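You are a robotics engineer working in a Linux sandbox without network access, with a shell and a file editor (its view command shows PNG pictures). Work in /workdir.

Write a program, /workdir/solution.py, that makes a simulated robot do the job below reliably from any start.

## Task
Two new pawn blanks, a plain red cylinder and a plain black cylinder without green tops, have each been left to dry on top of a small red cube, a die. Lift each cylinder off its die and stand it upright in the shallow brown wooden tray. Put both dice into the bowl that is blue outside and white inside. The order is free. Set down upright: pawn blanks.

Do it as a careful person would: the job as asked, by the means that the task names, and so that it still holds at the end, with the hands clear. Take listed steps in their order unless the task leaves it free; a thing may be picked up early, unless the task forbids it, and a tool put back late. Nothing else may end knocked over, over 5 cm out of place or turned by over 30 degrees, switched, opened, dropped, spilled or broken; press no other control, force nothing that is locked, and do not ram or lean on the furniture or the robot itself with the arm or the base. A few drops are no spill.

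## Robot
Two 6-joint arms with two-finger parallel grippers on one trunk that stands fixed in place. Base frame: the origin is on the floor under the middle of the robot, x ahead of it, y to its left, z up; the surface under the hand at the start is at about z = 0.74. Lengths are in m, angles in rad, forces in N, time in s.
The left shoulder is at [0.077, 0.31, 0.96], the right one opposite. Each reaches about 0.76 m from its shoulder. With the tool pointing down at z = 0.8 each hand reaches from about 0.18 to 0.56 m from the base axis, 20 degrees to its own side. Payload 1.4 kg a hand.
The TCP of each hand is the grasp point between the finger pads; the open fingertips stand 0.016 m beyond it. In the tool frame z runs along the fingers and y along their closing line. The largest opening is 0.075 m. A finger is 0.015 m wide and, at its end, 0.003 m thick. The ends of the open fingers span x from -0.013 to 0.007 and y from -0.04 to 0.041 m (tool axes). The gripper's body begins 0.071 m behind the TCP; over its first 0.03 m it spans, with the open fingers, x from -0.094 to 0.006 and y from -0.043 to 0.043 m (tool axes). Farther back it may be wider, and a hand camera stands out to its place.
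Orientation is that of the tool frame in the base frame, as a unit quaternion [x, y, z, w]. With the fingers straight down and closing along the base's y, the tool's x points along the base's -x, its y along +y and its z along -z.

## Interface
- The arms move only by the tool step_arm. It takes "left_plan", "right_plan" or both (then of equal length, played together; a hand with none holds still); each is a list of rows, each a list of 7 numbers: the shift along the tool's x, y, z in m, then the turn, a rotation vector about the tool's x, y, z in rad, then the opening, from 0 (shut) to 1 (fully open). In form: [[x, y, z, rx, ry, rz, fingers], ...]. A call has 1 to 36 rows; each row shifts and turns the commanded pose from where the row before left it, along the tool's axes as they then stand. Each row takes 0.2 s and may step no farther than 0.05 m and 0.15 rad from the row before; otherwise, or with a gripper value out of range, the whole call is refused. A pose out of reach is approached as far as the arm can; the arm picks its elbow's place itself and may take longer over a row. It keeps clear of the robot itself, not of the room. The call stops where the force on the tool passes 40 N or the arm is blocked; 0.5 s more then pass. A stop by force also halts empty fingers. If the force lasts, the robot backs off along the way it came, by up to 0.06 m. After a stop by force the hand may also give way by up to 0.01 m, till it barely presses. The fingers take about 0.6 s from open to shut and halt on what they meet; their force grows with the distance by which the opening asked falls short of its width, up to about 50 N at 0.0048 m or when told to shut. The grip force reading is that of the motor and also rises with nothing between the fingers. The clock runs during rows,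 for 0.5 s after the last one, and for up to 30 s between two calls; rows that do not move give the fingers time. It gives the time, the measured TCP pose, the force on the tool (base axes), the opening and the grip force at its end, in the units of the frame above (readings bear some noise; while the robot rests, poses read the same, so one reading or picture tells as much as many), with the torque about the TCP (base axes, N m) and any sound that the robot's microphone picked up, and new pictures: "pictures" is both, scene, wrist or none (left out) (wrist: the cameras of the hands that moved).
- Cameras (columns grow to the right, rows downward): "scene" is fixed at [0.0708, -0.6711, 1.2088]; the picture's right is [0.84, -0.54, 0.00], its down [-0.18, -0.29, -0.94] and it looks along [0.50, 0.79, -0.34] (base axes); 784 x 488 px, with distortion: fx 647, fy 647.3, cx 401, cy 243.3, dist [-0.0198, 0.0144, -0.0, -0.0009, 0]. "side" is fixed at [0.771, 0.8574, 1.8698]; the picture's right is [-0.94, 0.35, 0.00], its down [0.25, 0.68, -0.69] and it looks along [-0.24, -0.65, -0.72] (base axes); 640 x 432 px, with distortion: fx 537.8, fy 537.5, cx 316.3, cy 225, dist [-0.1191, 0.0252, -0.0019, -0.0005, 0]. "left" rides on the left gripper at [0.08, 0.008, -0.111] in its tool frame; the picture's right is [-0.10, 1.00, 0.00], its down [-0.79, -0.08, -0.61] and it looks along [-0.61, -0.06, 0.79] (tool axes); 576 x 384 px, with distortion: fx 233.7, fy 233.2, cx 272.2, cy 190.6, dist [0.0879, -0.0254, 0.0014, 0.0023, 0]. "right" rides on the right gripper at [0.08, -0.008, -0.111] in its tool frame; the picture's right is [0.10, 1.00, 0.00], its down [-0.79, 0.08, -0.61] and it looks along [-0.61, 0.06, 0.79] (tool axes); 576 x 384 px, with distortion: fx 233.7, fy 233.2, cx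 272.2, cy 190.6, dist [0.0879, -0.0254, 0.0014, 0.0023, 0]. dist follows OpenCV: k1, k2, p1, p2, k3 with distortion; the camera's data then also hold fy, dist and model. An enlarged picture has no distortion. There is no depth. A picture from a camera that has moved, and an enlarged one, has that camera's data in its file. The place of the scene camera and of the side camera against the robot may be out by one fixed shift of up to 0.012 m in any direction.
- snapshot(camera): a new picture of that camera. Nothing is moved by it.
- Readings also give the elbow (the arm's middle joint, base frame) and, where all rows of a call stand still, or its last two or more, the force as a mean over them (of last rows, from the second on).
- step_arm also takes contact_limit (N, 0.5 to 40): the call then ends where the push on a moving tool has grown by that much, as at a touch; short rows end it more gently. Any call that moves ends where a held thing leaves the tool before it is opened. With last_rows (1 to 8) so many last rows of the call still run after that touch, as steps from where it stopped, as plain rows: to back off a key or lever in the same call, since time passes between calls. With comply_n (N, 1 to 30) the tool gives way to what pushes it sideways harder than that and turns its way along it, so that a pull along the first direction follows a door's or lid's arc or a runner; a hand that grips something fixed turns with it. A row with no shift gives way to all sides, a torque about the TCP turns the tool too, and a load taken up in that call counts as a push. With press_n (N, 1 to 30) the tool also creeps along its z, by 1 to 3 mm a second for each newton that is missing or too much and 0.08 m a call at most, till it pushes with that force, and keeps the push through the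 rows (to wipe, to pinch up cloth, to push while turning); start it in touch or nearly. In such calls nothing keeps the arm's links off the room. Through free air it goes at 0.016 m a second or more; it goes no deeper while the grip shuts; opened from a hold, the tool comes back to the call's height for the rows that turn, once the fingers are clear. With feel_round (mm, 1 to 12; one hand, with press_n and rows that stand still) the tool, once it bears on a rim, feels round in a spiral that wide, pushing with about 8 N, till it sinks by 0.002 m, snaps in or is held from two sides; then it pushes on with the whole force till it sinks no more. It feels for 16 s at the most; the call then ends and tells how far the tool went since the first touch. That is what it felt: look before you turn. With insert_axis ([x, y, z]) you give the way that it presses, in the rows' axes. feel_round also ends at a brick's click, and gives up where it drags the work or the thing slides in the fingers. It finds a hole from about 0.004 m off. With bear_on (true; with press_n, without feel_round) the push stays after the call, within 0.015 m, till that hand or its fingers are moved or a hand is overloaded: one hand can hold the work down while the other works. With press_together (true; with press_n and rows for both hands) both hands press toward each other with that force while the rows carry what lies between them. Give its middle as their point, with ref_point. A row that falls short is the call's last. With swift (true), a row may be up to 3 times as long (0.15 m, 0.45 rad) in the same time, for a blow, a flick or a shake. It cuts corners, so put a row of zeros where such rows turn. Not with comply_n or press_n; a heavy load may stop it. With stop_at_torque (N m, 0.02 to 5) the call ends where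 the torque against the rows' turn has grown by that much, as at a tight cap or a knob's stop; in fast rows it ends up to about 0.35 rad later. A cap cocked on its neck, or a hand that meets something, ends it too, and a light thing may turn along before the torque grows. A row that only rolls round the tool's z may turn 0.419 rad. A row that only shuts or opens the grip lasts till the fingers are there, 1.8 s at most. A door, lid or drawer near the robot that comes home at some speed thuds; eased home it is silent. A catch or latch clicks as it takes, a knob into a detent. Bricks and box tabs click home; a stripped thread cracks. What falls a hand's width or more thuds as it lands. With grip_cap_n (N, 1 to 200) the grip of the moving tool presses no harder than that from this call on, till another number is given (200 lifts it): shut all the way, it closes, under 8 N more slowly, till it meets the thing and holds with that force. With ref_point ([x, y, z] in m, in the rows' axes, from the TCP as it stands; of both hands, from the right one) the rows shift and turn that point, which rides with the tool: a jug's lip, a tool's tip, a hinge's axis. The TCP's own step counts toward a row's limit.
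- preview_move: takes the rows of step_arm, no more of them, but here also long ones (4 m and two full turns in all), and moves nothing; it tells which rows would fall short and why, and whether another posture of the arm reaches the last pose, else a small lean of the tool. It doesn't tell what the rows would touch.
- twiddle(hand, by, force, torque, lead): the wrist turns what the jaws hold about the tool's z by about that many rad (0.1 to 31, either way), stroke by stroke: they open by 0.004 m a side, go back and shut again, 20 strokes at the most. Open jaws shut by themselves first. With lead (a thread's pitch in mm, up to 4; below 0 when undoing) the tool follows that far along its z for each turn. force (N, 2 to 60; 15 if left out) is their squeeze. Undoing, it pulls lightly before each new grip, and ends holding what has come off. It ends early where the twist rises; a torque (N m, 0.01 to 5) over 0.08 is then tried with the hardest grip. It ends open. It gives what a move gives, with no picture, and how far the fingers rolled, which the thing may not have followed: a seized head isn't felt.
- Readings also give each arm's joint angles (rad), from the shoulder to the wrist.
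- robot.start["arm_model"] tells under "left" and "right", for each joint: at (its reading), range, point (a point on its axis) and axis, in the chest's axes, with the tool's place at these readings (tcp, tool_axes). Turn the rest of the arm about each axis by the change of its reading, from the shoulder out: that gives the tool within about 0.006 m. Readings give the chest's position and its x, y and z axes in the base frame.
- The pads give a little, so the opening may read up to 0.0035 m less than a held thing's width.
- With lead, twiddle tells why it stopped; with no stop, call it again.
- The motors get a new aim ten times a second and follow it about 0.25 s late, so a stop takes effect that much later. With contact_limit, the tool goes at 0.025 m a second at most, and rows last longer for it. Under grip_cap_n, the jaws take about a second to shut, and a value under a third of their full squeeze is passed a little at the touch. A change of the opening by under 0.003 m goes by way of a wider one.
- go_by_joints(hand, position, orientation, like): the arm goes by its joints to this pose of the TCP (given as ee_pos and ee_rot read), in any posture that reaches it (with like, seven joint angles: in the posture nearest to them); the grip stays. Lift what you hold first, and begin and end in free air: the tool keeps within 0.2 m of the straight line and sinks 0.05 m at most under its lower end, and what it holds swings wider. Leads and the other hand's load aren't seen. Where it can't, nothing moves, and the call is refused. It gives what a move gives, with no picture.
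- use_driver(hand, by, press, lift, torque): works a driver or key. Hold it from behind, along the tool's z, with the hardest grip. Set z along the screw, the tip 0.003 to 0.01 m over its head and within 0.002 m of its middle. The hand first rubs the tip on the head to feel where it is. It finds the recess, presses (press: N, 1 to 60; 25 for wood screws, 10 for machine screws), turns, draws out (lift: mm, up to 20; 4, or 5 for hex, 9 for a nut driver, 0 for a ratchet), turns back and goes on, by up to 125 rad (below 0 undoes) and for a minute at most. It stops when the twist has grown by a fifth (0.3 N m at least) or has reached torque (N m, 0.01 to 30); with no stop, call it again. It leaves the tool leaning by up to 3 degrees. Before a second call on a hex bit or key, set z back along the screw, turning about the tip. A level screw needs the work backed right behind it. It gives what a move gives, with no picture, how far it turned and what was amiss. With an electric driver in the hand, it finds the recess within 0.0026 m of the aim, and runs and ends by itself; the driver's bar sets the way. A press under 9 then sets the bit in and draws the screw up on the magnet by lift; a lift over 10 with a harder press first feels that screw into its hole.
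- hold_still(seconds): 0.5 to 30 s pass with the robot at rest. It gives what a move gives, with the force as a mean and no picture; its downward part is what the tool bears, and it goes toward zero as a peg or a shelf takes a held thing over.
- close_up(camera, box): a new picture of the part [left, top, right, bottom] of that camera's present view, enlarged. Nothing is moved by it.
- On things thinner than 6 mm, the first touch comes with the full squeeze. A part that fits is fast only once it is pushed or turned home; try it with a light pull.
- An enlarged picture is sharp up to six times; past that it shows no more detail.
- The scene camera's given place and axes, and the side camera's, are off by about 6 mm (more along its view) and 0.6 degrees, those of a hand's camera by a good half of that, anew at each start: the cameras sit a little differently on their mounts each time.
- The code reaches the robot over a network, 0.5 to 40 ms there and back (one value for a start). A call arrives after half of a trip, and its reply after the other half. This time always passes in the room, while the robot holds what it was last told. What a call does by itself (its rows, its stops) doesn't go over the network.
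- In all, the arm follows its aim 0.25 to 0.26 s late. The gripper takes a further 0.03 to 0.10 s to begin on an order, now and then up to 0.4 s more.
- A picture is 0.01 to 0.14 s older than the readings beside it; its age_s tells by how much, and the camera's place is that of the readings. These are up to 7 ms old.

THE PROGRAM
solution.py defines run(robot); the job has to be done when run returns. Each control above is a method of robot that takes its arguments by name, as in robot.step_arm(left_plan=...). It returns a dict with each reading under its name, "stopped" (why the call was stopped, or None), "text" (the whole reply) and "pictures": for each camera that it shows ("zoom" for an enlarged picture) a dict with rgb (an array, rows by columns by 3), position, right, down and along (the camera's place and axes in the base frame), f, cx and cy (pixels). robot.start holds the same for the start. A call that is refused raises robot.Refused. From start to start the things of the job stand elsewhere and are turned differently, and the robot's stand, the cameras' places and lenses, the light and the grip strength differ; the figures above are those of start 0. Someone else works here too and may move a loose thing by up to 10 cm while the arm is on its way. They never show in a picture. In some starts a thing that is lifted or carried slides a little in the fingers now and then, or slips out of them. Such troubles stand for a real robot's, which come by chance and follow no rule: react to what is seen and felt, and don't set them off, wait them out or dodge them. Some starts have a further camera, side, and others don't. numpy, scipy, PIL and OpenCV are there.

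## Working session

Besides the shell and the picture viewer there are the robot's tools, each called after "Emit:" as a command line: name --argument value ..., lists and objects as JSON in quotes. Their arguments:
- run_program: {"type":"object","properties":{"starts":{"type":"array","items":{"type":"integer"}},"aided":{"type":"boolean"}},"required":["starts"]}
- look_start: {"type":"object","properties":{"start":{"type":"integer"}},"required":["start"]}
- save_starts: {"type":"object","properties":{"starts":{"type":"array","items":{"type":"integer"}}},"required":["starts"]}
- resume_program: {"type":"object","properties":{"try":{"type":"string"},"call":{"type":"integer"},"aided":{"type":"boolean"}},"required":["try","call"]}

Start 0 reads:
t: 0.0
left_ee_pos: [0.2715, 0.4491, 0.9957]
left_ee_rot: [-0.001, 1.0, 0.005, -0.001]
left_wrist_force: [0.0, -0.3, 0.1]
left_ft_torque: [0.02, -0.01, 0.0]
left_gripper_width: 0.0749
left_grip_force: 0.0
left_joint angles: [-0.522, 0.087, 0.0, 1.672, 1.377, 1.581, -0.52]
left_elbow: [0.0972, 0.321, 1.2231]
right_ee_pos: [0.2909, -0.1612, 0.9989]
right_ee_rot: [-0.001, 1.0, 0.003, -0.002]
right_wrist_force: [-0.6, 0.1, 0.0]
right_ft_torque: [0.01, 0.01, -0.04]
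right_gripper_width: 0.0749
right_grip_force: 0.0
right_joint angles: [0.464, 0.14, 0.0, 1.602, 1.401, 1.566, 0.463]
right_elbow: [0.111, -0.275, 1.2209]
chest position: [-0.0, 0.0002, 0.9601]
chest axes: [[1.0, -0.0002, 0.0], [0.0002, 1.0, 0.0], [0.0, 0.0, 1.0]]
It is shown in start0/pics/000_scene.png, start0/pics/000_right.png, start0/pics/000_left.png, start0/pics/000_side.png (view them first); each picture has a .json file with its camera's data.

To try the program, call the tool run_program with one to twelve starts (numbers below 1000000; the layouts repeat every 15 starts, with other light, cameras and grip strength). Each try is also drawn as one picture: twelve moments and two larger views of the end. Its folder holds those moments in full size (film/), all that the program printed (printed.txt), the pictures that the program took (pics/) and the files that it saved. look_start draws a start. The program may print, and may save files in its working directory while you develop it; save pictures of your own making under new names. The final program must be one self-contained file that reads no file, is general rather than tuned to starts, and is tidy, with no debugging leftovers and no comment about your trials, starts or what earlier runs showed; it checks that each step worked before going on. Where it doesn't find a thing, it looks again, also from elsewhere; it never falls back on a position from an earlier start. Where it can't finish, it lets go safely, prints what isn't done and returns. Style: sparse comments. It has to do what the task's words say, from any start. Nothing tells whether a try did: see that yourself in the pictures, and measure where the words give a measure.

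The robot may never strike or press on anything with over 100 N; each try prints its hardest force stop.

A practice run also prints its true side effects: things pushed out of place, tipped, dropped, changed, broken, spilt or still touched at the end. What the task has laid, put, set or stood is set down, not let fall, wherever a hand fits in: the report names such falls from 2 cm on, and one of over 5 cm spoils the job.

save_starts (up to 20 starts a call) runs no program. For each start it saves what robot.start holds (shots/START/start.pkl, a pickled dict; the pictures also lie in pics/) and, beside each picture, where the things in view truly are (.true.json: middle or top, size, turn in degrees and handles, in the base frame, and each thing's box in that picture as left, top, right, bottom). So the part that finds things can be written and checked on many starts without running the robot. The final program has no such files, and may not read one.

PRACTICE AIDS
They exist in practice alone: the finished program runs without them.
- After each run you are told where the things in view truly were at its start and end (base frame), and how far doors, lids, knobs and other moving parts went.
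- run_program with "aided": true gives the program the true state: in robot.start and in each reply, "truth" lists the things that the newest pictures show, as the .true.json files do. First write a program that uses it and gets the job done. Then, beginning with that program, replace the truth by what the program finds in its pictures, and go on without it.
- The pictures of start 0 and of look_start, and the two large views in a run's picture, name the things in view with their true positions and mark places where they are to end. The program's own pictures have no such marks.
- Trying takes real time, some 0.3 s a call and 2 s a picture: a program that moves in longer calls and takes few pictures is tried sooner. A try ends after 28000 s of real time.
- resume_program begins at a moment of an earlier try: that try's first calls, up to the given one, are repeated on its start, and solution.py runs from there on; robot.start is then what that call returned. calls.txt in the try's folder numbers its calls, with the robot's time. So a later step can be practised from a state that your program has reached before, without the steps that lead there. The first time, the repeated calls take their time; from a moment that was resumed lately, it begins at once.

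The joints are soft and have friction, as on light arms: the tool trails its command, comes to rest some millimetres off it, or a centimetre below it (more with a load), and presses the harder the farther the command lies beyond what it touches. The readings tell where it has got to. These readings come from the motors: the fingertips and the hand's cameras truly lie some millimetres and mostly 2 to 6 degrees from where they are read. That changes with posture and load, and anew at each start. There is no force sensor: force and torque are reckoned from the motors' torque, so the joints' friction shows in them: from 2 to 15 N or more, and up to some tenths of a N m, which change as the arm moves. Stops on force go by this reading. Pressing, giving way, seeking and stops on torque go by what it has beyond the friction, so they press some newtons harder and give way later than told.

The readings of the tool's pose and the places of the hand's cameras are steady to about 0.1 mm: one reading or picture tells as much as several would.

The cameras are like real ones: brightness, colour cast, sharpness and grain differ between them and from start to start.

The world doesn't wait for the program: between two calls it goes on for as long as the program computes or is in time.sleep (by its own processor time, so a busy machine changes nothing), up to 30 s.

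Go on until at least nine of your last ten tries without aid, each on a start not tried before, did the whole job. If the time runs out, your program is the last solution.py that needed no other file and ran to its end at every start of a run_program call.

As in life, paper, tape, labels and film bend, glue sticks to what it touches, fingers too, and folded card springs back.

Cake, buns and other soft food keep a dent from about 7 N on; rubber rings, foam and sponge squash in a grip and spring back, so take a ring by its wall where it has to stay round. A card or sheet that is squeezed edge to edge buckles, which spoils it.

```bash
cd /workdir && ls -laR . | head -50 && cat start0/pics/*.json && nproc && python3 -V
```

```text
.:
total 16
drwxr-xr-x  4 agent agent 4096 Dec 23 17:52 .
drwxr-xr-x 22 root  root  4096 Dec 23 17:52 ..
drwxr-xr-x  2 agent agent 4096 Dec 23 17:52 pics
drwxr-xr-x  3 agent agent 4096 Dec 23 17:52 start0

./pics:
total 8
drwxr-xr-x 2 agent agent 4096 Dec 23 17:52 .
drwxr-xr-x 4 agent agent 4096 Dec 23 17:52 ..

./start0:
total 12
drwxr-xr-x 3 agent agent 4096 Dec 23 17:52 .
drwxr-xr-x 4 agent agent 4096 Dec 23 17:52 ..
drwxr-xr-x 2 agent agent 4096 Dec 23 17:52 pics

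./start0/pics:
total 1452
drwxr-xr-x 2 agent agent   4096 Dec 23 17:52 .
drwxr-xr-x 3 agent agent   4096 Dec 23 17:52 ..
-rw-r--r-- 1 agent agent    276 Jan  1  1970 000_left.json
-rw-r--r-- 1 agent agent 318146 Jan  1  1970 000_left.png
-rw-r--r-- 1 agent agent    276 Jan  1  1970 000_right.json
-rw-r--r-- 1 agent agent 311649 Jan  1  1970 000_right.png
-rw-r--r-- 1 agent agent    272 Jan  1  1970 000_scene.json
-rw-r--r-- 1 agent agent 449621 Jan  1  1970 000_scene.png
-rw-r--r-- 1 agent agent    275 Jan  1  1970 000_side.json
-rw-r--r-- 1 agent agent 373899 Jan  1  1970 000_side.png
{"position": [0.1919, 0.4555, 1.1062], "right": [0.0939, 0.9955, 0.0118], "down": [0.7866, -0.0815, 0.612], "along": [0.6103, -0.0482, -0.7908], "f": 233.7, "cx": 272.2, "cy": 190.6, "fy": 233.2, "dist": [0.0879, -0.0254, 0.0014, 0.0023, 0], "model": "radial", "age_s": 0.028}{"position": [0.212, -0.1708, 1.1099], "right": [-0.1006, 0.9949, 0.0062], "down": [0.7877, 0.0758, 0.6115], "along": [0.6079, 0.0662, -0.7913], "f": 233.7, "cx": 272.2, "cy": 190.6, "fy": 233.2, "dist": [0.0879, -0.0254, 0.0014, 0.0023, 0], "model": "radial", "age_s": 0.023}{"position": [0.0708, -0.6711, 1.2088], "right": [0.8444, -0.5358, 0.0], "down": [-0.184, -0.29, -0.9392], "along": [0.5032, 0.793, -0.3434], "f": 647.0, "cx": 401.0, "cy": 243.3, "fy": 647.3, "dist": [-0.0198, 0.0144, -0.0, -0.0009, 0], "model": "radial", "age_s": 0.041}{"position": [0.771, 0.8574, 1.8698], "right": [-0.9381, 0.3463, 0.0], "down": [0.2499, 0.677, -0.6923], "along": [-0.2398, -0.6495, -0.7216], "f": 537.8, "cx": 316.3, "cy": 225.0, "fy": 537.5, "dist": [-0.1191, 0.0252, -0.0019, -0.0005, 0], "model": "radial", "age_s": 0.03}2
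Python 3.13.15
```

View /workdir/start0/pics/000_scene.png

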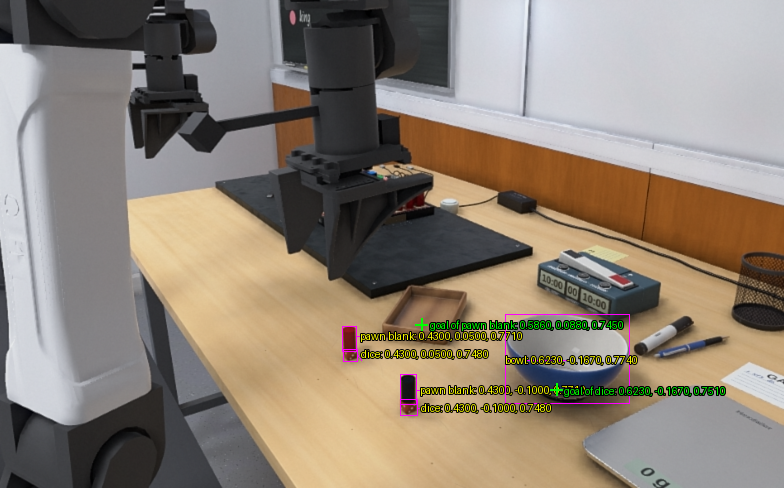

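View /workdir/start0/pics/000_right.png

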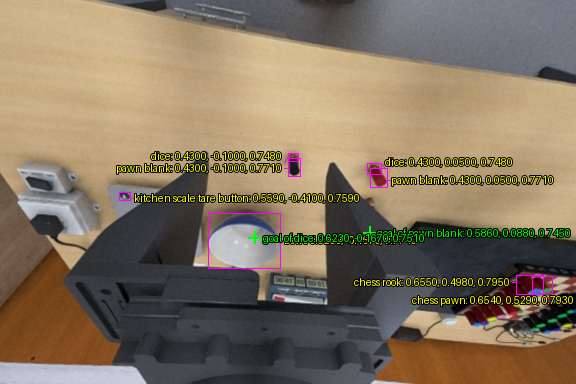

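View /workdir/start0/pics/000_left.png

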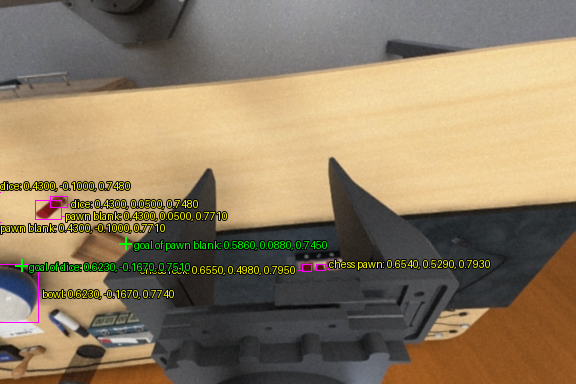

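View /workdir/start0/pics/000_side.png

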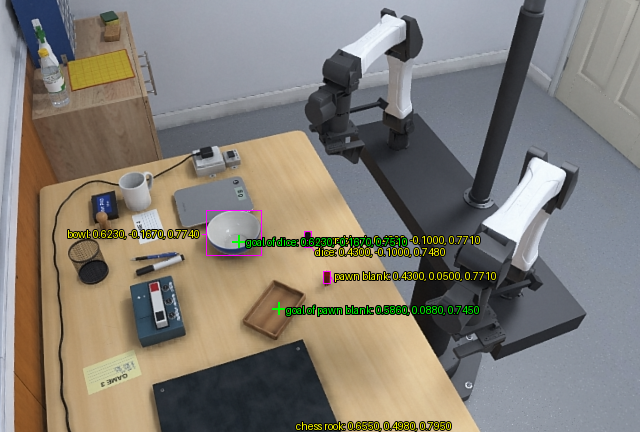

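Emit:
save_starts --starts '[0,1,2,3,4,5,6,7,8,9,10,11,12,13,14,15,16,17,18,19]'

```text
shots/0: start.pkl, pics/000_scene.true.json, pics/000_right.true.json, pics/000_left.true.json, pics/000_side.true.json
shots/1: start.pkl, pics/000_scene.true.json, pics/000_right.true.json, pics/000_left.true.json, pics/000_side.true.json
shots/2: start.pkl, pics/000_scene.true.json, pics/000_right.true.json, pics/000_left.true.json, pics/000_side.true.json
shots/3: start.pkl, pics/000_scene.true.json, pics/000_right.true.json, pics/000_left.true.json, pics/000_side.true.json
shots/4: start.pkl, pics/000_scene.true.json, pics/000_right.true.json, pics/000_left.true.json, pics/000_side.true.json
shots/5: start.pkl, pics/000_scene.true.json, pics/000_right.true.json, pics/000_left.true.json, pics/000_side.true.json
shots/6: start.pkl, pics/000_scene.true.json, pics/000_right.true.json, pics/000_left.true.json, pics/000_side.true.json
shots/7: start.pkl, pics/000_scene.true.json, pics/000_right.true.json, pics/000_left.true.json, pics/000_side.true.json
shots/8: start.pkl, pics/000_scene.true.json, pics/000_right.true.json, pics/000_left.true.json, pics/000_side.true.json
shots/9: start.pkl, pics/000_scene.true.json, pics/000_right.true.json, pics/000_left.true.json, pics/000_side.true.json
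shots/10: start.pkl, pics/000_scene.true.json, pics/000_right.true.json, pics/000_left.true.json, pics/000_side.true.json
shots/11: start.pkl, pics/000_scene.true.json, pics/000_right.true.json, pics/000_left.true.json, pics/000_side.true.json
shots/12: start.pkl, pics/000_scene.true.json, pics/000_right.true.json, pics/000_left.true.json, pics/000_side.true.json
shots/13: start.pkl, pics/000_scene.true.json, pics/000_right.true.json, pics/000_left.true.json, pics/000_side.true.json
shots/14: start.pkl, pics/000_scene.true.json, pics/000_right.true.json, pics/000_left.true.json, pics/000_side.true.json
shots/15: start.pkl, pics/000_scene.true.json, pics/000_right.true.json, pics/000_left.true.json, pics/000_side.true.json
shots/16: start.pkl, pics/000_scene.true.json, pics/000_right.true.json, pics/000_left.true.json, pics/000_side.true.json
shots/17: start.pkl, pics/000_scene.true.json, pics/000_right.true.json, pics/000_left.true.json, pics/000_side.true.json
shots/18: start.pkl, pics/000_scene.true.json, pics/000_right.true.json, pics/000_left.true.json, pics/000_side.true.json
shots/19: start.pkl, pics/000_scene.true.json, pics/000_right.true.json, pics/000_left.true.json, pics/000_side.true.json
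```

```bash
cd /workdir && ls shots/0 shots/0/pics && cat shots/0/pics/*.true.json && python3 -c "
import pickle,pprint
d=pickle.load(open('shots/0/start.pkl','rb'))
for k,v in d.items():
    if k=='pictures':
        for c,p in v.items(): print(c,{a:(b.shape if hasattr(b,'shape') else b) for a,b in p.items()})
    else: print(k,repr(v))
"; pip list 2>/dev/null
```

```text
shots/0:
pics
start.pkl

shots/0/pics:
000_left.json
000_left.png
000_left.true.json
000_right.json
000_right.png
000_right.true.json
000_scene.json
000_scene.png
000_scene.true.json
000_side.json
000_side.png
000_side.true.json
{"time_s": 0.0, "things": [{"name": "pawn blank", "centre": [0.43, 0.05, 0.771], "size": [0.018, 0.018, 0.029], "yaw": -90.0, "tilt": 0, "foot_top_z": [0.756, 0.785], "box": [35, 200, 61, 219]}, {"name": "piece tray", "top": [0.586, 0.088, 0.745], "size": [0.136, 0.086], "yaw": 41.0}, {"name": "pawn blank", "centre": [0.43, -0.1, 0.771], "size": [0.018, 0.018, 0.029], "yaw": -90.0, "tilt": 0, "foot_top_z": [0.756, 0.785], "box": [-29, 210, -24, 219]}, {"name": "dice", "centre": [0.43, 0.05, 0.748], "size": [0.016, 0.016, 0.016], "yaw": -90.0, "tilt": 0, "foot_top_z": [0.74, 0.756], "box": [50, 196, 67, 207]}, {"name": "bowl", "centre": [0.623, -0.167, 0.774], "size": [0.15, 0.148, 0.068], "yaw": 15.0, "tilt": 0, "foot_top_z": [0.74, 0.808], "box": [-30, 264, 38, 322]}, {"name": "dice", "centre": [0.43, -0.1, 0.748], "size": [0.016, 0.016, 0.016], "yaw": -90.0, "tilt": 0, "foot_top_z": [0.74, 0.756], "box": [-29, 204, -16, 215]}, {"name": "chess rook", "centre": [0.655, 0.498, 0.795], "size": [0.019, 0.019, 0.035], "yaw": -91.0, "tilt": 0, "foot_top_z": [0.778, 0.813], "box": [302, 264, 311, 271]}, {"name": "kitchen scale tare button", "centre": [0.559, -0.41, 0.759], "handles":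 [[0.559, -0.41, 0.761]], "moves": "slides", "axis": [0.0, 0.0, -1.0], "now": -0.0, "shut_open": [0.0, 0.002]}, {"name": "chess pawn", "centre": [0.654, 0.529, 0.793], "size": [0.018, 0.018, 0.03], "yaw": -98.0, "tilt": 0, "foot_top_z": [0.778, 0.807], "box": [316, 264, 325, 270]}]}{"time_s": 0.0, "things": [{"name": "pawn blank", "centre": [0.43, 0.05, 0.771], "size": [0.018, 0.018, 0.029], "yaw": -90.0, "tilt": 0, "foot_top_z": [0.756, 0.785], "box": [370, 168, 387, 187]}, {"name": "piece tray", "top": [0.586, 0.088, 0.745], "size": [0.136, 0.086], "yaw": 41.0}, {"name": "pawn blank", "centre": [0.43, -0.1, 0.771], "size": [0.018, 0.018, 0.029], "yaw": -90.0, "tilt": 0, "foot_top_z": [0.756, 0.785], "box": [288, 158, 300, 176]}, {"name": "dice", "centre": [0.43, 0.05, 0.748], "size": [0.016, 0.016, 0.016], "yaw": -90.0, "tilt": 0, "foot_top_z": [0.74, 0.756], "box": [367, 163, 381, 174]}, {"name": "bowl", "centre": [0.623, -0.167, 0.774], "size": [0.15, 0.148, 0.068], "yaw": 15.0, "tilt": 0, "foot_top_z": [0.74, 0.808], "box": [208, 213, 280, 268]}, {"name": "dice", "centre": [0.43, -0.1, 0.748], "size": [0.016, 0.016, 0.016], "yaw": -90.0, "tilt": 0, "foot_top_z": [0.74, 0.756], "box": [288, 153, 298, 161]}, {"name": "chess rook", "centre": [0.655, 0.498, 0.795], "size": [0.019, 0.019, 0.035], "yaw": -91.0, "tilt": 0, "foot_top_z": [0.778, 0.813], "box": [516, 275, 543, 294]}, {"name": "kitchen scale tare button", "centre": [0.559, -0.41, 0.759], "handles": [[0.559, -0.41, 0.761]], "moves": "slides", "axis": [0.0, 0.0, -1.0], "now": -0.0, "shut_open": [0.0, 0.002], "box": [119, 192, 130, 200]}, {"name": "chess pawn", "centre": [0.654, 0.529, 0.793], "size": [0.018, 0.018, 0.03], "yaw": -98.0, "tilt": 0, "foot_top_z": [0.778, 0.807], "box": [532, 276, 552, 293]}]}{"time_s":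 0.0, "things": [{"name": "pawn blank", "centre": [0.43, 0.05, 0.771], "size": [0.018, 0.018, 0.029], "yaw": -90.0, "tilt": 0, "foot_top_z": [0.756, 0.785], "box": [342, 326, 356, 351]}, {"name": "piece tray", "top": [0.586, 0.088, 0.745], "size": [0.136, 0.086], "yaw": 41.0}, {"name": "pawn blank", "centre": [0.43, -0.1, 0.771], "size": [0.018, 0.018, 0.029], "yaw": -90.0, "tilt": 0, "foot_top_z": [0.756, 0.785], "box": [400, 374, 416, 404]}, {"name": "dice", "centre": [0.43, 0.05, 0.748], "size": [0.016, 0.016, 0.016], "yaw": -90.0, "tilt": 0, "foot_top_z": [0.74, 0.756], "box": [343, 349, 357, 361]}, {"name": "bowl", "centre": [0.623, -0.167, 0.774], "size": [0.15, 0.148, 0.068], "yaw": 15.0, "tilt": 0, "foot_top_z": [0.74, 0.808], "box": [505, 314, 629, 403]}, {"name": "dice", "centre": [0.43, -0.1, 0.748], "size": [0.016, 0.016, 0.016], "yaw": -90.0, "tilt": 0, "foot_top_z": [0.74, 0.756], "box": [400, 399, 417, 415]}, {"name": "chess rook", "centre": [0.655, 0.498, 0.795], "size": [0.019, 0.019, 0.035], "yaw": -91.0, "tilt": 0, "foot_top_z": [0.778, 0.813]}, {"name": "kitchen scale tare button", "centre": [0.559, -0.41, 0.759], "handles": [[0.559, -0.41, 0.761]], "moves": "slides", "axis": [0.0, 0.0, -1.0], "now": -0.0, "shut_open": [0.0, 0.002]}, {"name": "chess pawn", "centre": [0.654, 0.529, 0.793], "size": [0.018, 0.018, 0.03], "yaw": -98.0, "tilt": 0, "foot_top_z": [0.778, 0.807]}]}{"time_s": 0.0, "things": [{"name": "pawn blank", "centre": [0.43, 0.05, 0.771], "size": [0.018, 0.018, 0.029], "yaw": -90.0, "tilt": 0, "foot_top_z": [0.756, 0.785], "box": [323, 271, 330, 283]}, {"name": "piece tray", "top": [0.586, 0.088, 0.745], "size": [0.136, 0.086], "yaw": 41.0}, {"name": "pawn blank", "centre": [0.43, -0.1, 0.771], "size": [0.018, 0.018, 0.029], "yaw": -90.0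, "tilt": 0, "foot_top_z": [0.756, 0.785], "box": [304, 231, 311, 244]}, {"name": "dice", "centre": [0.43, 0.05, 0.748], "size": [0.016, 0.016, 0.016], "yaw": -90.0, "tilt": 0, "foot_top_z": [0.74, 0.756]}, {"name": "bowl", "centre": [0.623, -0.167, 0.774], "size": [0.15, 0.148, 0.068], "yaw": 15.0, "tilt": 0, "foot_top_z": [0.74, 0.808], "box": [206, 210, 261, 255]}, {"name": "dice", "centre": [0.43, -0.1, 0.748], "size": [0.016, 0.016, 0.016], "yaw": -90.0, "tilt": 0, "foot_top_z": [0.74, 0.756], "box": [304, 240, 311, 247]}, {"name": "chess rook", "centre": [0.655, 0.498, 0.795], "size": [0.019, 0.019, 0.035], "yaw": -91.0, "tilt": 0, "foot_top_z": [0.778, 0.813], "box": [296, 455, 308, 460]}, {"name": "kitchen scale tare button", "centre": [0.559, -0.41, 0.759], "handles": [[0.559, -0.41, 0.761]], "moves": "slides", "axis": [0.0, 0.0, -1.0], "now": -0.0, "shut_open": [0.0, 0.002]}, {"name": "chess pawn", "centre": [0.654, 0.529, 0.793], "size": [0.018, 0.018, 0.03], "yaw": -98.0, "tilt": 0, "foot_top_z": [0.778, 0.807]}]}stopped None
text 't: 0.0\nleft_ee_pos: [0.2715, 0.4491, 0.9957]\nleft_ee_rot: [-0.001, 1.0, 0.005, -0.001]\nleft_wrist_force: [0.0, -0.3, 0.1]\nleft_ft_torque: [0.02, -0.01, 0.0]\nleft_gripper_width: 0.0749\nleft_grip_force: 0.0\nleft_joint angles: [-0.522, 0.087, 0.0, 1.672, 1.377, 1.581, -0.52]\nleft_elbow: [0.0972, 0.321, 1.2231]\nright_ee_pos: [0.2909, -0.1612, 0.9989]\nright_ee_rot: [-0.001, 1.0, 0.003, -0.002]\nright_wrist_force: [-0.6, 0.1, 0.0]\nright_ft_torque: [0.01, 0.01, -0.04]\nright_gripper_width: 0.0749\nright_grip_force: 0.0\nright_joint angles: [0.464, 0.14, 0.0, 1.602, 1.401, 1.566, 0.463]\nright_elbow: [0.111, -0.275, 1.2209]\nchest position: [-0.0, 0.0002, 0.9601]\nchest axes: [[1.0, -0.0002, 0.0], [0.0002, 1.0, 0.0], [0.0, 0.0,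 1.0]]'
t 0.0
left_ee_pos [0.2715, 0.4491, 0.9957]
left_ee_rot [-0.001, 1.0, 0.005, -0.001]
left_wrist_force [0.0, -0.3, 0.1]
left_ft_torque [0.02, -0.01, 0.0]
left_gripper_width 0.0749
left_grip_force 0.0
left_joint angles [-0.522, 0.087, 0.0, 1.672, 1.377, 1.581, -0.52]
left_elbow [0.0972, 0.321, 1.2231]
right_ee_pos [0.2909, -0.1612, 0.9989]
right_ee_rot [-0.001, 1.0, 0.003, -0.002]
right_wrist_force [-0.6, 0.1, 0.0]
right_ft_torque [0.01, 0.01, -0.04]
right_gripper_width 0.0749
right_grip_force 0.0
right_joint angles [0.464, 0.14, 0.0, 1.602, 1.401, 1.566, 0.463]
right_elbow [0.111, -0.275, 1.2209]
chest position [-0.0, 0.0002, 0.9601]
chest axes [[1.0, -0.0002, 0.0], [0.0002, 1.0, 0.0], [0.0, 0.0, 1.0]]
scene {'position': (3,), 'right': (3,), 'down': (3,), 'along': (3,), 'f': 647.0, 'cx': 401.0, 'cy': 243.3, 'fy': 647.3, 'dist': (5,), 'model': 'radial', 'age_s': 0.041, 'rgb': (488, 784, 3)}
right {'position': (3,), 'right': (3,), 'down': (3,), 'along': (3,), 'f': 233.7, 'cx': 272.2, 'cy': 190.6, 'fy': 233.2, 'dist': (5,), 'model': 'radial', 'age_s': 0.023, 'rgb': (384, 576, 3)}
left {'position': (3,), 'right': (3,), 'down': (3,), 'along': (3,), 'f': 233.7, 'cx': 272.2, 'cy': 190.6, 'fy': 233.2, 'dist': (5,), 'model': 'radial', 'age_s': 0.028, 'rgb': (384, 576, 3)}
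side {'position': (3,), 'right': (3,), 'down': (3,), 'along': (3,), 'f': 537.8, 'cx': 316.3, 'cy': 225.0, 'fy': 537.5, 'dist': (5,), 'model': 'radial', 'age_s': 0.03, 'rgb': (432, 640, 3)}
arm_model {'left': {'at': [-0.5222, 0.08744, 0.0, 1.67255, 1.37776, 1.58074, -0.51941], 'range': [[-2.58309, 3.01942], [-1.53589, 2.05949], [0.0, 0.0], [0.03491, 3.05433], [-1.53589, 1.53589], [0.03491, 3.10669], [-2.05949, 2.05949]], 'point': [[0.06, 0.3, -0.0409], [0.0773, 0.31, 0.0], [0.0773, 0.31, 0.0], [0.0973, 0.3214, 0.263], [0.3156, 0.4471, 0.2759], [0.3501, 0.467, 0.202], [0.3158, 0.4476, 0.1666]], 'axis': [[0.0, 0.0, -1.0], [-0.4988, 0.8667, 0.0], [0.0, 0.0, 0.0], [-0.4988, 0.8667, 0.0], [-0.4988, 0.8667, 0.0], [0.8667, 0.4988, 0.004], [0.0015, -0.0107, 0.9999]], 'slides': [False, False, False, False, False, False, False], 'tcp': [0.2716, 0.4489, 0.0356], 'tool_axes': [[-1.0, -0.0028, 0.0015], [-0.0028, 0.9999, 0.0107], [-0.0015, 0.0107, -0.9999]]}, 'right': {'at': [0.46496, 0.1398, 0.0, 1.60151, 1.40132, 1.56469, 0.46269], 'range': [[-2.58309, 3.01942], [-1.53589, 2.05949], [0.0, 0.0], [0.03491, 3.05433], [-1.53589, 1.53589], [0.03491, 3.10669], [-2.05949, 2.05949]], 'point': [[0.06, -0.3, -0.0409], [0.0779, -0.291, 0.0], [0.0779, -0.291, 0.0], [0.1107, -0.2745, 0.2614], [0.3357, -0.1617, 0.279], [0.3709, -0.144, 0.2049], [0.3355, -0.1616, 0.1697]], 'axis': [[0.0, 0.0, 1.0], [-0.4484, 0.8938, 0.0], [0.0, 0.0, 0.0], [-0.4484, 0.8938, 0.0], [-0.4484, 0.8938, 0.0], [-0.8938, -0.4484, 0.0011], [-0.0036, 0.0049, -1.0]], 'slides': [False, False, False, False, False, False, False], 'tcp': [0.291, -0.161, 0.0389], 'tool_axes': [[-1.0, -0.0023, 0.0036], [-0.0023, 1.0, 0.0049], [-0.0036, 0.0049, -1.0]]}}
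```

```bash
cd /workdir && cat > summ.py <<'E'
import json,pickle,sys,glob,os
for s in sorted(int(x) for x in os.listdir('shots')):
    d=pickle.load(open(f'shots/{s}/start.pkl','rb'))
    th={}
    for f in glob.glob(f'shots/{s}/pics/*.true.json'):
        for t in json.load(open(f))['things']:
            th[(t['name'],tuple(t.get('centre',t.get('top'))))]=t
    print(s,list(d['pictures']),'L',d['left_ee_pos'],'R',d['right_ee_pos'],'chest',d['chest position'],'scene',d['pictures']['scene']['position'],d['pictures']['scene']['along'],d['pictures']['scene']['f'],d['pictures']['right']['f'])
    for k,t in sorted(th.items()):
        print('     ',k,t.get('size'),t.get('yaw'))
E
python3 summ.py
```

```text
0 ['scene', 'right', 'left', 'side'] L [0.2715, 0.4491, 0.9957] R [0.2909, -0.1612, 0.9989] chest [-0.0, 0.0002, 0.9601] scene [ 0.0708 -0.6711  1.2088] [ 0.5032  0.793  -0.3434] 647.0 233.7
      ('bowl', (0.623, -0.167, 0.774)) [0.15, 0.148, 0.068] 15.0
      ('chess pawn', (0.654, 0.529, 0.793)) [0.018, 0.018, 0.03] -98.0
      ('chess rook', (0.655, 0.498, 0.795)) [0.019, 0.019, 0.035] -91.0
      ('dice', (0.43, -0.1, 0.748)) [0.016, 0.016, 0.016] -90.0
      ('dice', (0.43, 0.05, 0.748)) [0.016, 0.016, 0.016] -90.0
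      ('kitchen scale tare button', (0.559, -0.41, 0.759)) None None
      ('pawn blank', (0.43, -0.1, 0.771)) [0.018, 0.018, 0.029] -90.0
      ('pawn blank', (0.43, 0.05, 0.771)) [0.018, 0.018, 0.029] -90.0
      ('piece tray', (0.586, 0.088, 0.745)) [0.136, 0.086] 41.0
1 ['scene', 'right', 'left', 'side'] L [0.2466, 0.4761, 1.0254] R [0.266, -0.0633, 0.9992] chest [0.0, -0.0001, 0.96] scene [ 0.5116 -0.4879  1.4574] [-0.2246  0.6168 -0.7544] 633.7 233.7
      ('bowl', (0.51, -0.065, 0.774)) [0.15, 0.148, 0.068] -8.0
      ('chess knight', (0.632, 0.547, 0.798)) [0.021, 0.02, 0.04] -60.0
      ('chess pawn', (0.604, 0.579, 0.793)) [0.018, 0.018, 0.03] -98.0
      ('chess rook', (0.604, 0.548, 0.795)) [0.019, 0.019, 0.035] -91.0
      ('dice', (0.38, -0.05, 0.748)) [0.016, 0.016, 0.016] -90.0
      ('dice', (0.38, 0.1, 0.748)) [0.016, 0.016, 0.016] -90.0
      ('pawn blank', (0.38, -0.05, 0.771)) [0.018, 0.018, 0.029] -90.0
      ('pawn blank', (0.38, 0.1, 0.771)) [0.018, 0.018, 0.029] -90.0
      ('piece tray', (0.518, 0.158, 0.745)) [0.136, 0.086] 138.0
      ('piece tray', (0.518, 0.158, 0.751)) [0.15, 0.1, 0.022] 138.0
2 ['scene', 'right', 'left', 'side'] L [0.3123, 0.1156, 1.0] R [0.3063, -0.141, 1.0028] chest [0.0, 0.0, 0.96] scene [ 0.4834 -0.6575  1.3966] [-0.1015  0.771  -0.6287] 647.0 233.7
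      ('bowl', (0.606, -0.121, 0.774)) [0.15, 0.148, 0.068] -174.0
      ('dice', (0.38, -0.05, 0.748)) [0.016, 0.016, 0.016] -90.0
      ('dice', (0.38, 0.1, 0.748)) [0.016, 0.016, 0.016] -90.0
      ('kitchen scale', (0.595, -0.305, 0.749)) [0.17, 0.22, 0.018] -90.0
      ('kitchen scale tare button', (0.509, -0.36, 0.759)) None None
      ('pawn blank', (0.38, -0.05, 0.771)) [0.018, 0.018, 0.029] -90.0
      ('pawn blank', (0.38, 0.1, 0.771)) [0.018, 0.018, 0.029] -90.0
      ('piece tray', (0.518, 0.123, 0.745)) [0.136, 0.086] 95.0
      ('piece tray', (0.518, 0.123, 0.751)) [0.15, 0.1, 0.022] 95.0
3 ['scene', 'right', 'left', 'side'] L [0.2679, 0.4533, 0.9969] R [0.2922, -0.1568, 0.9989] chest [-0.0, -0.0, 0.9601] scene [ 0.6057 -0.6898  1.2882] [-0.2329  0.8096 -0.5388] 614.2 233.7
      ('bowl', (0.576, -0.149, 0.774)) [0.15, 0.148, 0.068] 59.0
      ('chess pawn', (0.654, 0.529, 0.793)) [0.018, 0.018, 0.03] -98.0
      ('chess rook', (0.655, 0.498, 0.795)) [0.019, 0.019, 0.035] -91.0
      ('dice', (0.43, -0.1, 0.748)) [0.016, 0.016, 0.016] -90.0
      ('dice', (0.43, 0.05, 0.748)) [0.016, 0.016, 0.016] -90.0
      ('kitchen scale tare button', (0.559, -0.41, 0.759)) None None
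      ('pawn blank', (0.43, -0.1, 0.771)) [0.018, 0.018, 0.029] -90.0
      ('pawn blank', (0.43, 0.05, 0.771)) [0.018, 0.018, 0.029] -90.0
      ('piece tray', (0.623, 0.118, 0.745)) [0.136, 0.086] -173.0
4 ['scene', 'right', 'left', 'side'] L [0.2524, 0.1019, 1.028] R [0.3105, -0.1241, 0.9996] chest [-0.0, 0.0, 0.9599] scene [0.9323 0.4299 1.3812] [-0.5483 -0.5794 -0.6031] 647.0 233.7
      ('bowl', (0.646, -0.115, 0.774)) [0.15, 0.148, 0.068] 168.0
      ('dice', (0.48, -0.1, 0.748)) [0.016, 0.016, 0.016] -90.0
      ('dice', (0.48, 0.05, 0.748)) [0.016, 0.016, 0.016] -90.0
      ('pawn blank', (0.48, -0.1, 0.771)) [0.018, 0.018, 0.029] -90.0
      ('pawn blank', (0.48, 0.05, 0.771)) [0.018, 0.018, 0.029] -90.0
      ('piece tray', (0.59, 0.086, 0.745)) [0.136, 0.086] -125.0
      ('piece tray', (0.59, 0.086, 0.751)) [0.15, 0.1, 0.022] -125.0
5 ['scene', 'right', 'left', 'side'] L [0.2976, 0.149, 0.9998] R [0.2918, -0.1581, 1.0295] chest [-0.0001, 0.0001, 0.96] scene [ 0.4775 -0.577   1.4036] [-0.1097  0.7418 -0.6616] 647.0 233.7
      ('bowl', (0.58, -0.059, 0.774)) [0.15, 0.148, 0.068] -5.0
      ('dice', (0.43, -0.1, 0.748)) [0.016, 0.016, 0.016] -90.0
      ('dice', (0.43, 0.05, 0.748)) [0.016, 0.016, 0.016] -90.0
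      ('pawn blank', (0.43, -0.1, 0.771)) [0.018, 0.018, 0.029] -90.0
      ('pawn blank', (0.43, 0.05, 0.771)) [0.018, 0.018, 0.029] -90.0
      ('piece tray', (0.573, 0.096, 0.745)) [0.136, 0.086] 7.0
      ('piece tray', (0.573, 0.096, 0.751)) [0.15, 0.1, 0.022] 7.0
6 ['scene', 'right', 'left', 'side'] L [0.256, 0.4711, 0.9988] R [0.307, -0.1334, 0.9999] chest [-0.0001, -0.0001, 0.96] scene [ 1.0311 -0.4155  1.2784] [-0.6392  0.561  -0.5259] 579.1 233.7
      ('bowl', (0.649, -0.081, 0.774)) [0.15, 0.148, 0.068] -173.0
      ('dice', (0.48, -0.05, 0.748)) [0.016, 0.016, 0.016] -90.0
      ('dice', (0.48, 0.1, 0.748)) [0.016, 0.016, 0.016] -90.0
      ('kitchen scale tare button', (0.609, -0.36, 0.759)) None None
      ('pawn blank', (0.48, -0.05, 0.771)) [0.018, 0.018, 0.029] -90.0
      ('pawn blank', (0.48, 0.1, 0.771)) [0.018, 0.018, 0.029] -90.0
      ('piece tray', (0.731, 0.132, 0.745)) [0.136, 0.086] 91.0
7 ['scene', 'right', 'left', 'side'] L [0.2577, 0.0938, 1.0265] R [0.2897, -0.1636, 0.999] chest [0.0001, 0.0001, 0.9597] scene [0.5357 0.5961 1.4257] [-0.1874 -0.7465 -0.6384] 623.5 233.7
      ('bowl', (0.6, -0.134, 0.774)) [0.15, 0.148, 0.068] 109.0
      ('dice', (0.38, -0.1, 0.748)) [0.016, 0.016, 0.016] -90.0
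      ('dice', (0.38, 0.05, 0.748)) [0.016, 0.016, 0.016] -90.0
      ('kitchen scale', (0.595, -0.355, 0.749)) [0.17, 0.22, 0.018] -90.0
      ('kitchen scale tare button', (0.509, -0.41, 0.759)) None None
      ('pawn blank', (0.38, -0.1, 0.771)) [0.018, 0.018, 0.029] -90.0
      ('pawn blank', (0.38, 0.05, 0.771)) [0.018, 0.018, 0.029] -90.0
      ('piece tray', (0.501, 0.09, 0.745)) [0.136, 0.086] -140.0
      ('piece tray', (0.501, 0.09, 0.751)) [0.15, 0.1, 0.022] -140.0
8 ['scene', 'right', 'left', 'side'] L [0.3113, 0.1194, 1.0] R [0.2563, -0.0954, 0.9989] chest [-0.0, -0.0, 0.96] scene [ 0.2237 -0.4968  1.5143] [ 0.2689  0.632  -0.7269] 647.0 233.7
      ('bowl', (0.577, -0.123, 0.774)) [0.15, 0.148, 0.068] -3.0
      ('dice', (0.43, -0.05, 0.748)) [0.016, 0.016, 0.016] -90.0
      ('dice', (0.43, 0.1, 0.748)) [0.016, 0.016, 0.016] -90.0
      ('pawn blank', (0.43, -0.05, 0.771)) [0.018, 0.018, 0.029] -90.0
      ('pawn blank', (0.43, 0.1, 0.771)) [0.018, 0.018, 0.029] -90.0
      ('piece tray', (0.643, 0.046, 0.745)) [0.136, 0.086] -15.0
      ('piece tray', (0.643, 0.046, 0.751)) [0.15, 0.1, 0.022] -15.0
9 ['scene', 'right', 'left', 'side'] L [0.2448, 0.4829, 0.9974] R [0.3106, -0.1199, 0.9993] chest [-0.0001, 0.0001, 0.96] scene [ 0.5705 -0.5364  1.4437] [-0.1064  0.7103 -0.6958] 647.0 233.7
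      ('bowl', (0.682, -0.045, 0.774)) [0.15, 0.148, 0.068] -157.0
      ('dice', (0.48, 0.0, 0.748)) [0.016, 0.016, 0.016] -90.0
      ('dice', (0.48, 0.15, 0.748)) [0.016, 0.016, 0.016] -90.0
      ('pawn blank', (0.48, 0.0, 0.771)) [0.018, 0.018, 0.029] -90.0
      ('pawn blank', (0.48, 0.15, 0.771)) [0.018, 0.018, 0.029] -90.0
      ('piece tray', (0.634, 0.13, 0.745)) [0.136, 0.086] -179.0
10 ['scene', 'right', 'left', 'side'] L [0.227, 0.4896, 1.0339] R [0.2689, -0.0383, 1.0001] chest [-0.0001, 0.0, 0.96] scene [0.9536 0.4863 1.4726] [-0.6728 -0.3377 -0.6582] 647.0 233.7
      ('bowl', (0.537, -0.003, 0.774)) [0.15, 0.148, 0.068] 6.0
      ('dice', (0.43, 0.0, 0.748)) [0.016, 0.016, 0.016] -90.0
      ('dice', (0.43, 0.15, 0.748)) [0.016, 0.016, 0.016] -90.0
      ('pawn blank', (0.43, 0.0, 0.771)) [0.018, 0.018, 0.029] -90.0
      ('pawn blank', (0.43, 0.15, 0.771)) [0.018, 0.018, 0.029] -90.0
      ('piece tray', (0.541, 0.193, 0.745)) [0.136, 0.086] -62.0
      ('piece tray', (0.541, 0.193, 0.751)) [0.15, 0.1, 0.022] -62.0
11 ['scene', 'right', 'left', 'side'] L [0.3034, 0.1421, 0.9994] R [0.3033, -0.1382, 0.9995] chest [0.0001, -0.0, 0.96] scene [ 0.6106 -0.6031  1.4432] [-0.2509  0.6745 -0.6944] 642.8 233.7
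      ('bowl', (0.495, -0.142, 0.774)) [0.15, 0.148, 0.068] -14.0
      ('dice', (0.38, -0.1, 0.748)) [0.016, 0.016, 0.016] -90.0
      ('dice', (0.38, 0.05, 0.748)) [0.016, 0.016, 0.016] -90.0
      ('kitchen scale', (0.595, -0.355, 0.749)) [0.17, 0.22, 0.018] -90.0
      ('kitchen scale tare button', (0.509, -0.41, 0.759)) None None
      ('pawn blank', (0.38, -0.1, 0.771)) [0.018, 0.018, 0.029] -90.0
      ('pawn blank', (0.38, 0.05, 0.771)) [0.018, 0.018, 0.029] -90.0
      ('piece tray', (0.624, 0.063, 0.745)) [0.136, 0.086] 63.0
      ('piece tray', (0.624, 0.063, 0.751)) [0.15, 0.1, 0.022] 63.0
12 ['scene', 'right', 'left', 'side'] L [0.2899, 0.164, 0.9995] R [0.3026, -0.1404, 0.9999] chest [0.0002, 0.0, 0.9599] scene [0.1982 0.7318 1.121 ] [ 0.3427 -0.9024 -0.2612] 647.0 233.7
      ('bowl', (0.658, -0.094, 0.774)) [0.15, 0.148, 0.068] 27.0
      ('dice', (0.48, -0.05, 0.748)) [0.016, 0.016, 0.016] -90.0
      ('dice', (0.48, 0.1, 0.748)) [0.016, 0.016, 0.016] -90.0
      ('kitchen scale tare button', (0.609, -0.36, 0.759)) None None
      ('pawn blank', (0.48, -0.05, 0.771)) [0.018, 0.018, 0.029] -90.0
      ('pawn blank', (0.48, 0.1, 0.771)) [0.018, 0.018, 0.029] -90.0
      ('piece tray', (0.674, 0.148, 0.745)) [0.136, 0.086] 43.0
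13 ['scene', 'right', 'left', 'side'] L [0.2828, 0.174, 0.9992] R [0.2593, -0.0876, 0.9997] chest [-0.0001, 0.0001, 0.9598] scene [0.83   0.4724 1.4497] [-0.4464 -0.5603 -0.6977] 608.6 233.7
      ('bowl', (0.612, -0.059, 0.774)) [0.15, 0.148, 0.068] -8.0
      ('dice', (0.43, -0.05, 0.748)) [0.016, 0.016, 0.016] -90.0
      ('dice', (0.43, 0.1, 0.748)) [0.016, 0.016, 0.016] -90.0
      ('pawn blank', (0.43, -0.05, 0.771)) [0.018, 0.018, 0.029] -90.0
      ('pawn blank', (0.43, 0.1, 0.771)) [0.018, 0.018, 0.029] -90.0
      ('piece tray', (0.652, 0.131, 0.745)) [0.136, 0.086] 19.0
14 ['scene', 'right', 'left', 'side'] L [0.2741, 0.4451, 0.9978] R [0.2896, -0.1605, 0.9992] chest [0.0, 0.0001, 0.9599] scene [ 0.3702 -0.7737  1.0718] [ 0.1088  0.9791 -0.1719] 647.0 233.7
      ('bowl', (0.562, -0.158, 0.774)) [0.15, 0.148, 0.068] 64.0
      ('chess pawn', (0.654, 0.529, 0.793)) [0.018, 0.018, 0.03] -98.0
      ('chess rook', (0.655, 0.498, 0.795)) [0.019, 0.019, 0.035] -91.0
      ('dice', (0.43, -0.1, 0.748)) [0.016, 0.016, 0.016] -90.0
      ('dice', (0.43, 0.05, 0.748)) [0.016, 0.016, 0.016] -90.0
      ('kitchen scale tare button', (0.559, -0.41, 0.759)) None None
      ('pawn blank', (0.43, -0.1, 0.771)) [0.018, 0.018, 0.029] -90.0
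      ('pawn blank', (0.43, 0.05, 0.771)) [0.018, 0.018, 0.029] -90.0
      ('piece tray', (0.535, 0.054, 0.745)) [0.136, 0.086] 106.0
      ('piece tray', (0.535, 0.054, 0.751)) [0.15, 0.1, 0.022] 106.0
15 ['scene', 'right', 'left', 'side'] L [0.2717, 0.4489, 0.9955] R [0.2911, -0.1614, 1.0212] chest [-0.0001, -0.0001, 0.9602] scene [ 0.5019 -0.7673  1.1728] [-0.0504  0.9396 -0.3386] 647.0 233.7
      ('bowl', (0.623, -0.167, 0.774)) [0.15, 0.148, 0.068] 15.0
      ('chess pawn', (0.654, 0.529, 0.793)) [0.018, 0.018, 0.03] -98.0
      ('chess rook', (0.655, 0.498, 0.795)) [0.019, 0.019, 0.035] -91.0
      ('dice', (0.43, -0.1, 0.748)) [0.016, 0.016, 0.016] -90.0
      ('dice', (0.43, 0.05, 0.748)) [0.016, 0.016, 0.016] -90.0
      ('pawn blank', (0.43, -0.1, 0.771)) [0.018, 0.018, 0.029] -90.0
      ('pawn blank', (0.43, 0.05, 0.771)) [0.018, 0.018, 0.029] -90.0
      ('piece tray', (0.586, 0.088, 0.745)) [0.136, 0.086] 41.0
16 ['scene', 'right', 'left', 'side'] L [0.2926, 0.1586, 0.9998] R [0.2604, -0.0824, 0.9996] chest [-0.0, 0.0, 0.9601] scene [ 0.6357 -0.4893  1.4135] [-0.3551  0.6124 -0.7063] 610.0 233.7
      ('bowl', (0.51, -0.065, 0.774)) [0.15, 0.148, 0.068] -8.0
      ('dice', (0.38, -0.05, 0.748)) [0.016, 0.016, 0.016] -90.0
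      ('dice', (0.38, 0.1, 0.748)) [0.016, 0.016, 0.016] -90.0
      ('kitchen scale tare button', (0.509, -0.36, 0.759)) None None
      ('pawn blank', (0.38, -0.05, 0.771)) [0.018, 0.018, 0.029] -90.0
      ('pawn blank', (0.38, 0.1, 0.771)) [0.018, 0.018, 0.029] -90.0
      ('piece tray', (0.518, 0.158, 0.745)) [0.136, 0.086] 138.0
      ('piece tray', (0.518, 0.158, 0.751)) [0.15, 0.1, 0.022] 138.0
17 ['scene', 'right', 'left', 'side'] L [0.3069, 0.1338, 0.9995] R [0.2568, -0.0929, 0.9996] chest [-0.0, 0.0002, 0.96] scene [ 0.1652 -0.6497  1.3452] [ 0.3184  0.8008 -0.5073] 647.0 233.7
      ('bowl', (0.606, -0.121, 0.774)) [0.15, 0.148, 0.068] -174.0
      ('dice', (0.38, -0.05, 0.748)) [0.016, 0.016, 0.016] -90.0
      ('dice', (0.38, 0.1, 0.748)) [0.016, 0.016, 0.016] -90.0
      ('kitchen scale tare button', (0.509, -0.36, 0.759)) None None
      ('pawn blank', (0.38, -0.05, 0.771)) [0.018, 0.018, 0.029] -90.0
      ('pawn blank', (0.38, 0.1, 0.771)) [0.018, 0.018, 0.029] -90.0
      ('piece tray', (0.518, 0.123, 0.745)) [0.136, 0.086] 95.0
      ('piece tray', (0.518, 0.123, 0.751)) [0.15, 0.1, 0.022] 95.0
18 ['scene', 'right', 'left', 'side'] L [0.3057, 0.1307, 0.9997] R [0.2867, -0.1699, 0.9987] chest [0.0001, 0.0001, 0.96] scene [0.7822 0.5262 1.3484] [-0.4228 -0.6906 -0.5868] 565.0 233.7
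      ('bowl', (0.576, -0.149, 0.774)) [0.15, 0.148, 0.068] 59.0
      ('dice', (0.43, -0.1, 0.748)) [0.016, 0.016, 0.016] -90.0
      ('dice', (0.43, 0.05, 0.748)) [0.016, 0.016, 0.016] -90.0
      ('kitchen scale tare button', (0.559, -0.41, 0.759)) None None
      ('pawn blank', (0.43, -0.1, 0.771)) [0.018, 0.018, 0.029] -90.0
      ('pawn blank', (0.43, 0.05, 0.771)) [0.018, 0.018, 0.029] -90.0
      ('piece tray', (0.623, 0.118, 0.745)) [0.136, 0.086] -173.0
      ('piece tray', (0.623, 0.118, 0.751)) [0.15, 0.1, 0.022] -173.0
19 ['scene', 'right', 'left', 'side'] L [0.2671, 0.4545, 0.9962] R [0.2871, -0.1699, 0.9994] chest [-0.0001, 0.0, 0.9599] scene [ 0.5868 -0.69    1.2202] [-0.0394  0.9098 -0.4131] 647.0 233.7
      ('bowl', (0.646, -0.115, 0.774)) [0.15, 0.148, 0.068] 168.0
      ('dice', (0.48, -0.1, 0.748)) [0.016, 0.016, 0.016] -90.0
      ('dice', (0.48, 0.05, 0.748)) [0.016, 0.016, 0.016] -90.0
      ('pawn blank', (0.48, -0.1, 0.771)) [0.018, 0.018, 0.029] -90.0
      ('pawn blank', (0.48, 0.05, 0.771)) [0.018, 0.018, 0.029] -90.0
      ('piece tray', (0.59, 0.086, 0.745)) [0.136, 0.086] -125.0
```

```bash
cd /workdir && cat > mont.py <<'E'
import pickle,sys,numpy as np,cv2
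from PIL import Image
cam=sys.argv[1]; ss=[int(x) for x in sys.argv[3:]]
ims=[]
for s in ss:
    d=pickle.load(open(f'shots/{s}/start.pkl','rb'))
    if cam not in d['pictures']: continue
    im=np.ascontiguousarray(d['pictures'][cam]['rgb']).copy()
    im=cv2.resize(im,(660,420),interpolation=cv2.INTER_AREA)
    cv2.putText(im,str(s),(5,25),0,0.9,(255,255,0),2)
    ims.append(im)
while len(ims)%3: ims.append(ims[0]*0)
Image.fromarray(np.vstack([np.hstack(ims[i:i+3]) for i in range(0,len(ims),3)])).save(sys.argv[2])
E
mkdir -p v; python3 mont.py scene v/m1.png 0 1 2 3 4 5 6 7 8; python3 mont.py scene v/m2.png 9 10 11 12 13 14 15 16 17;  python3 mont.py right v/m3.png 0 1 2 3 4 5 6 7 8
```

```text
(no output)
```

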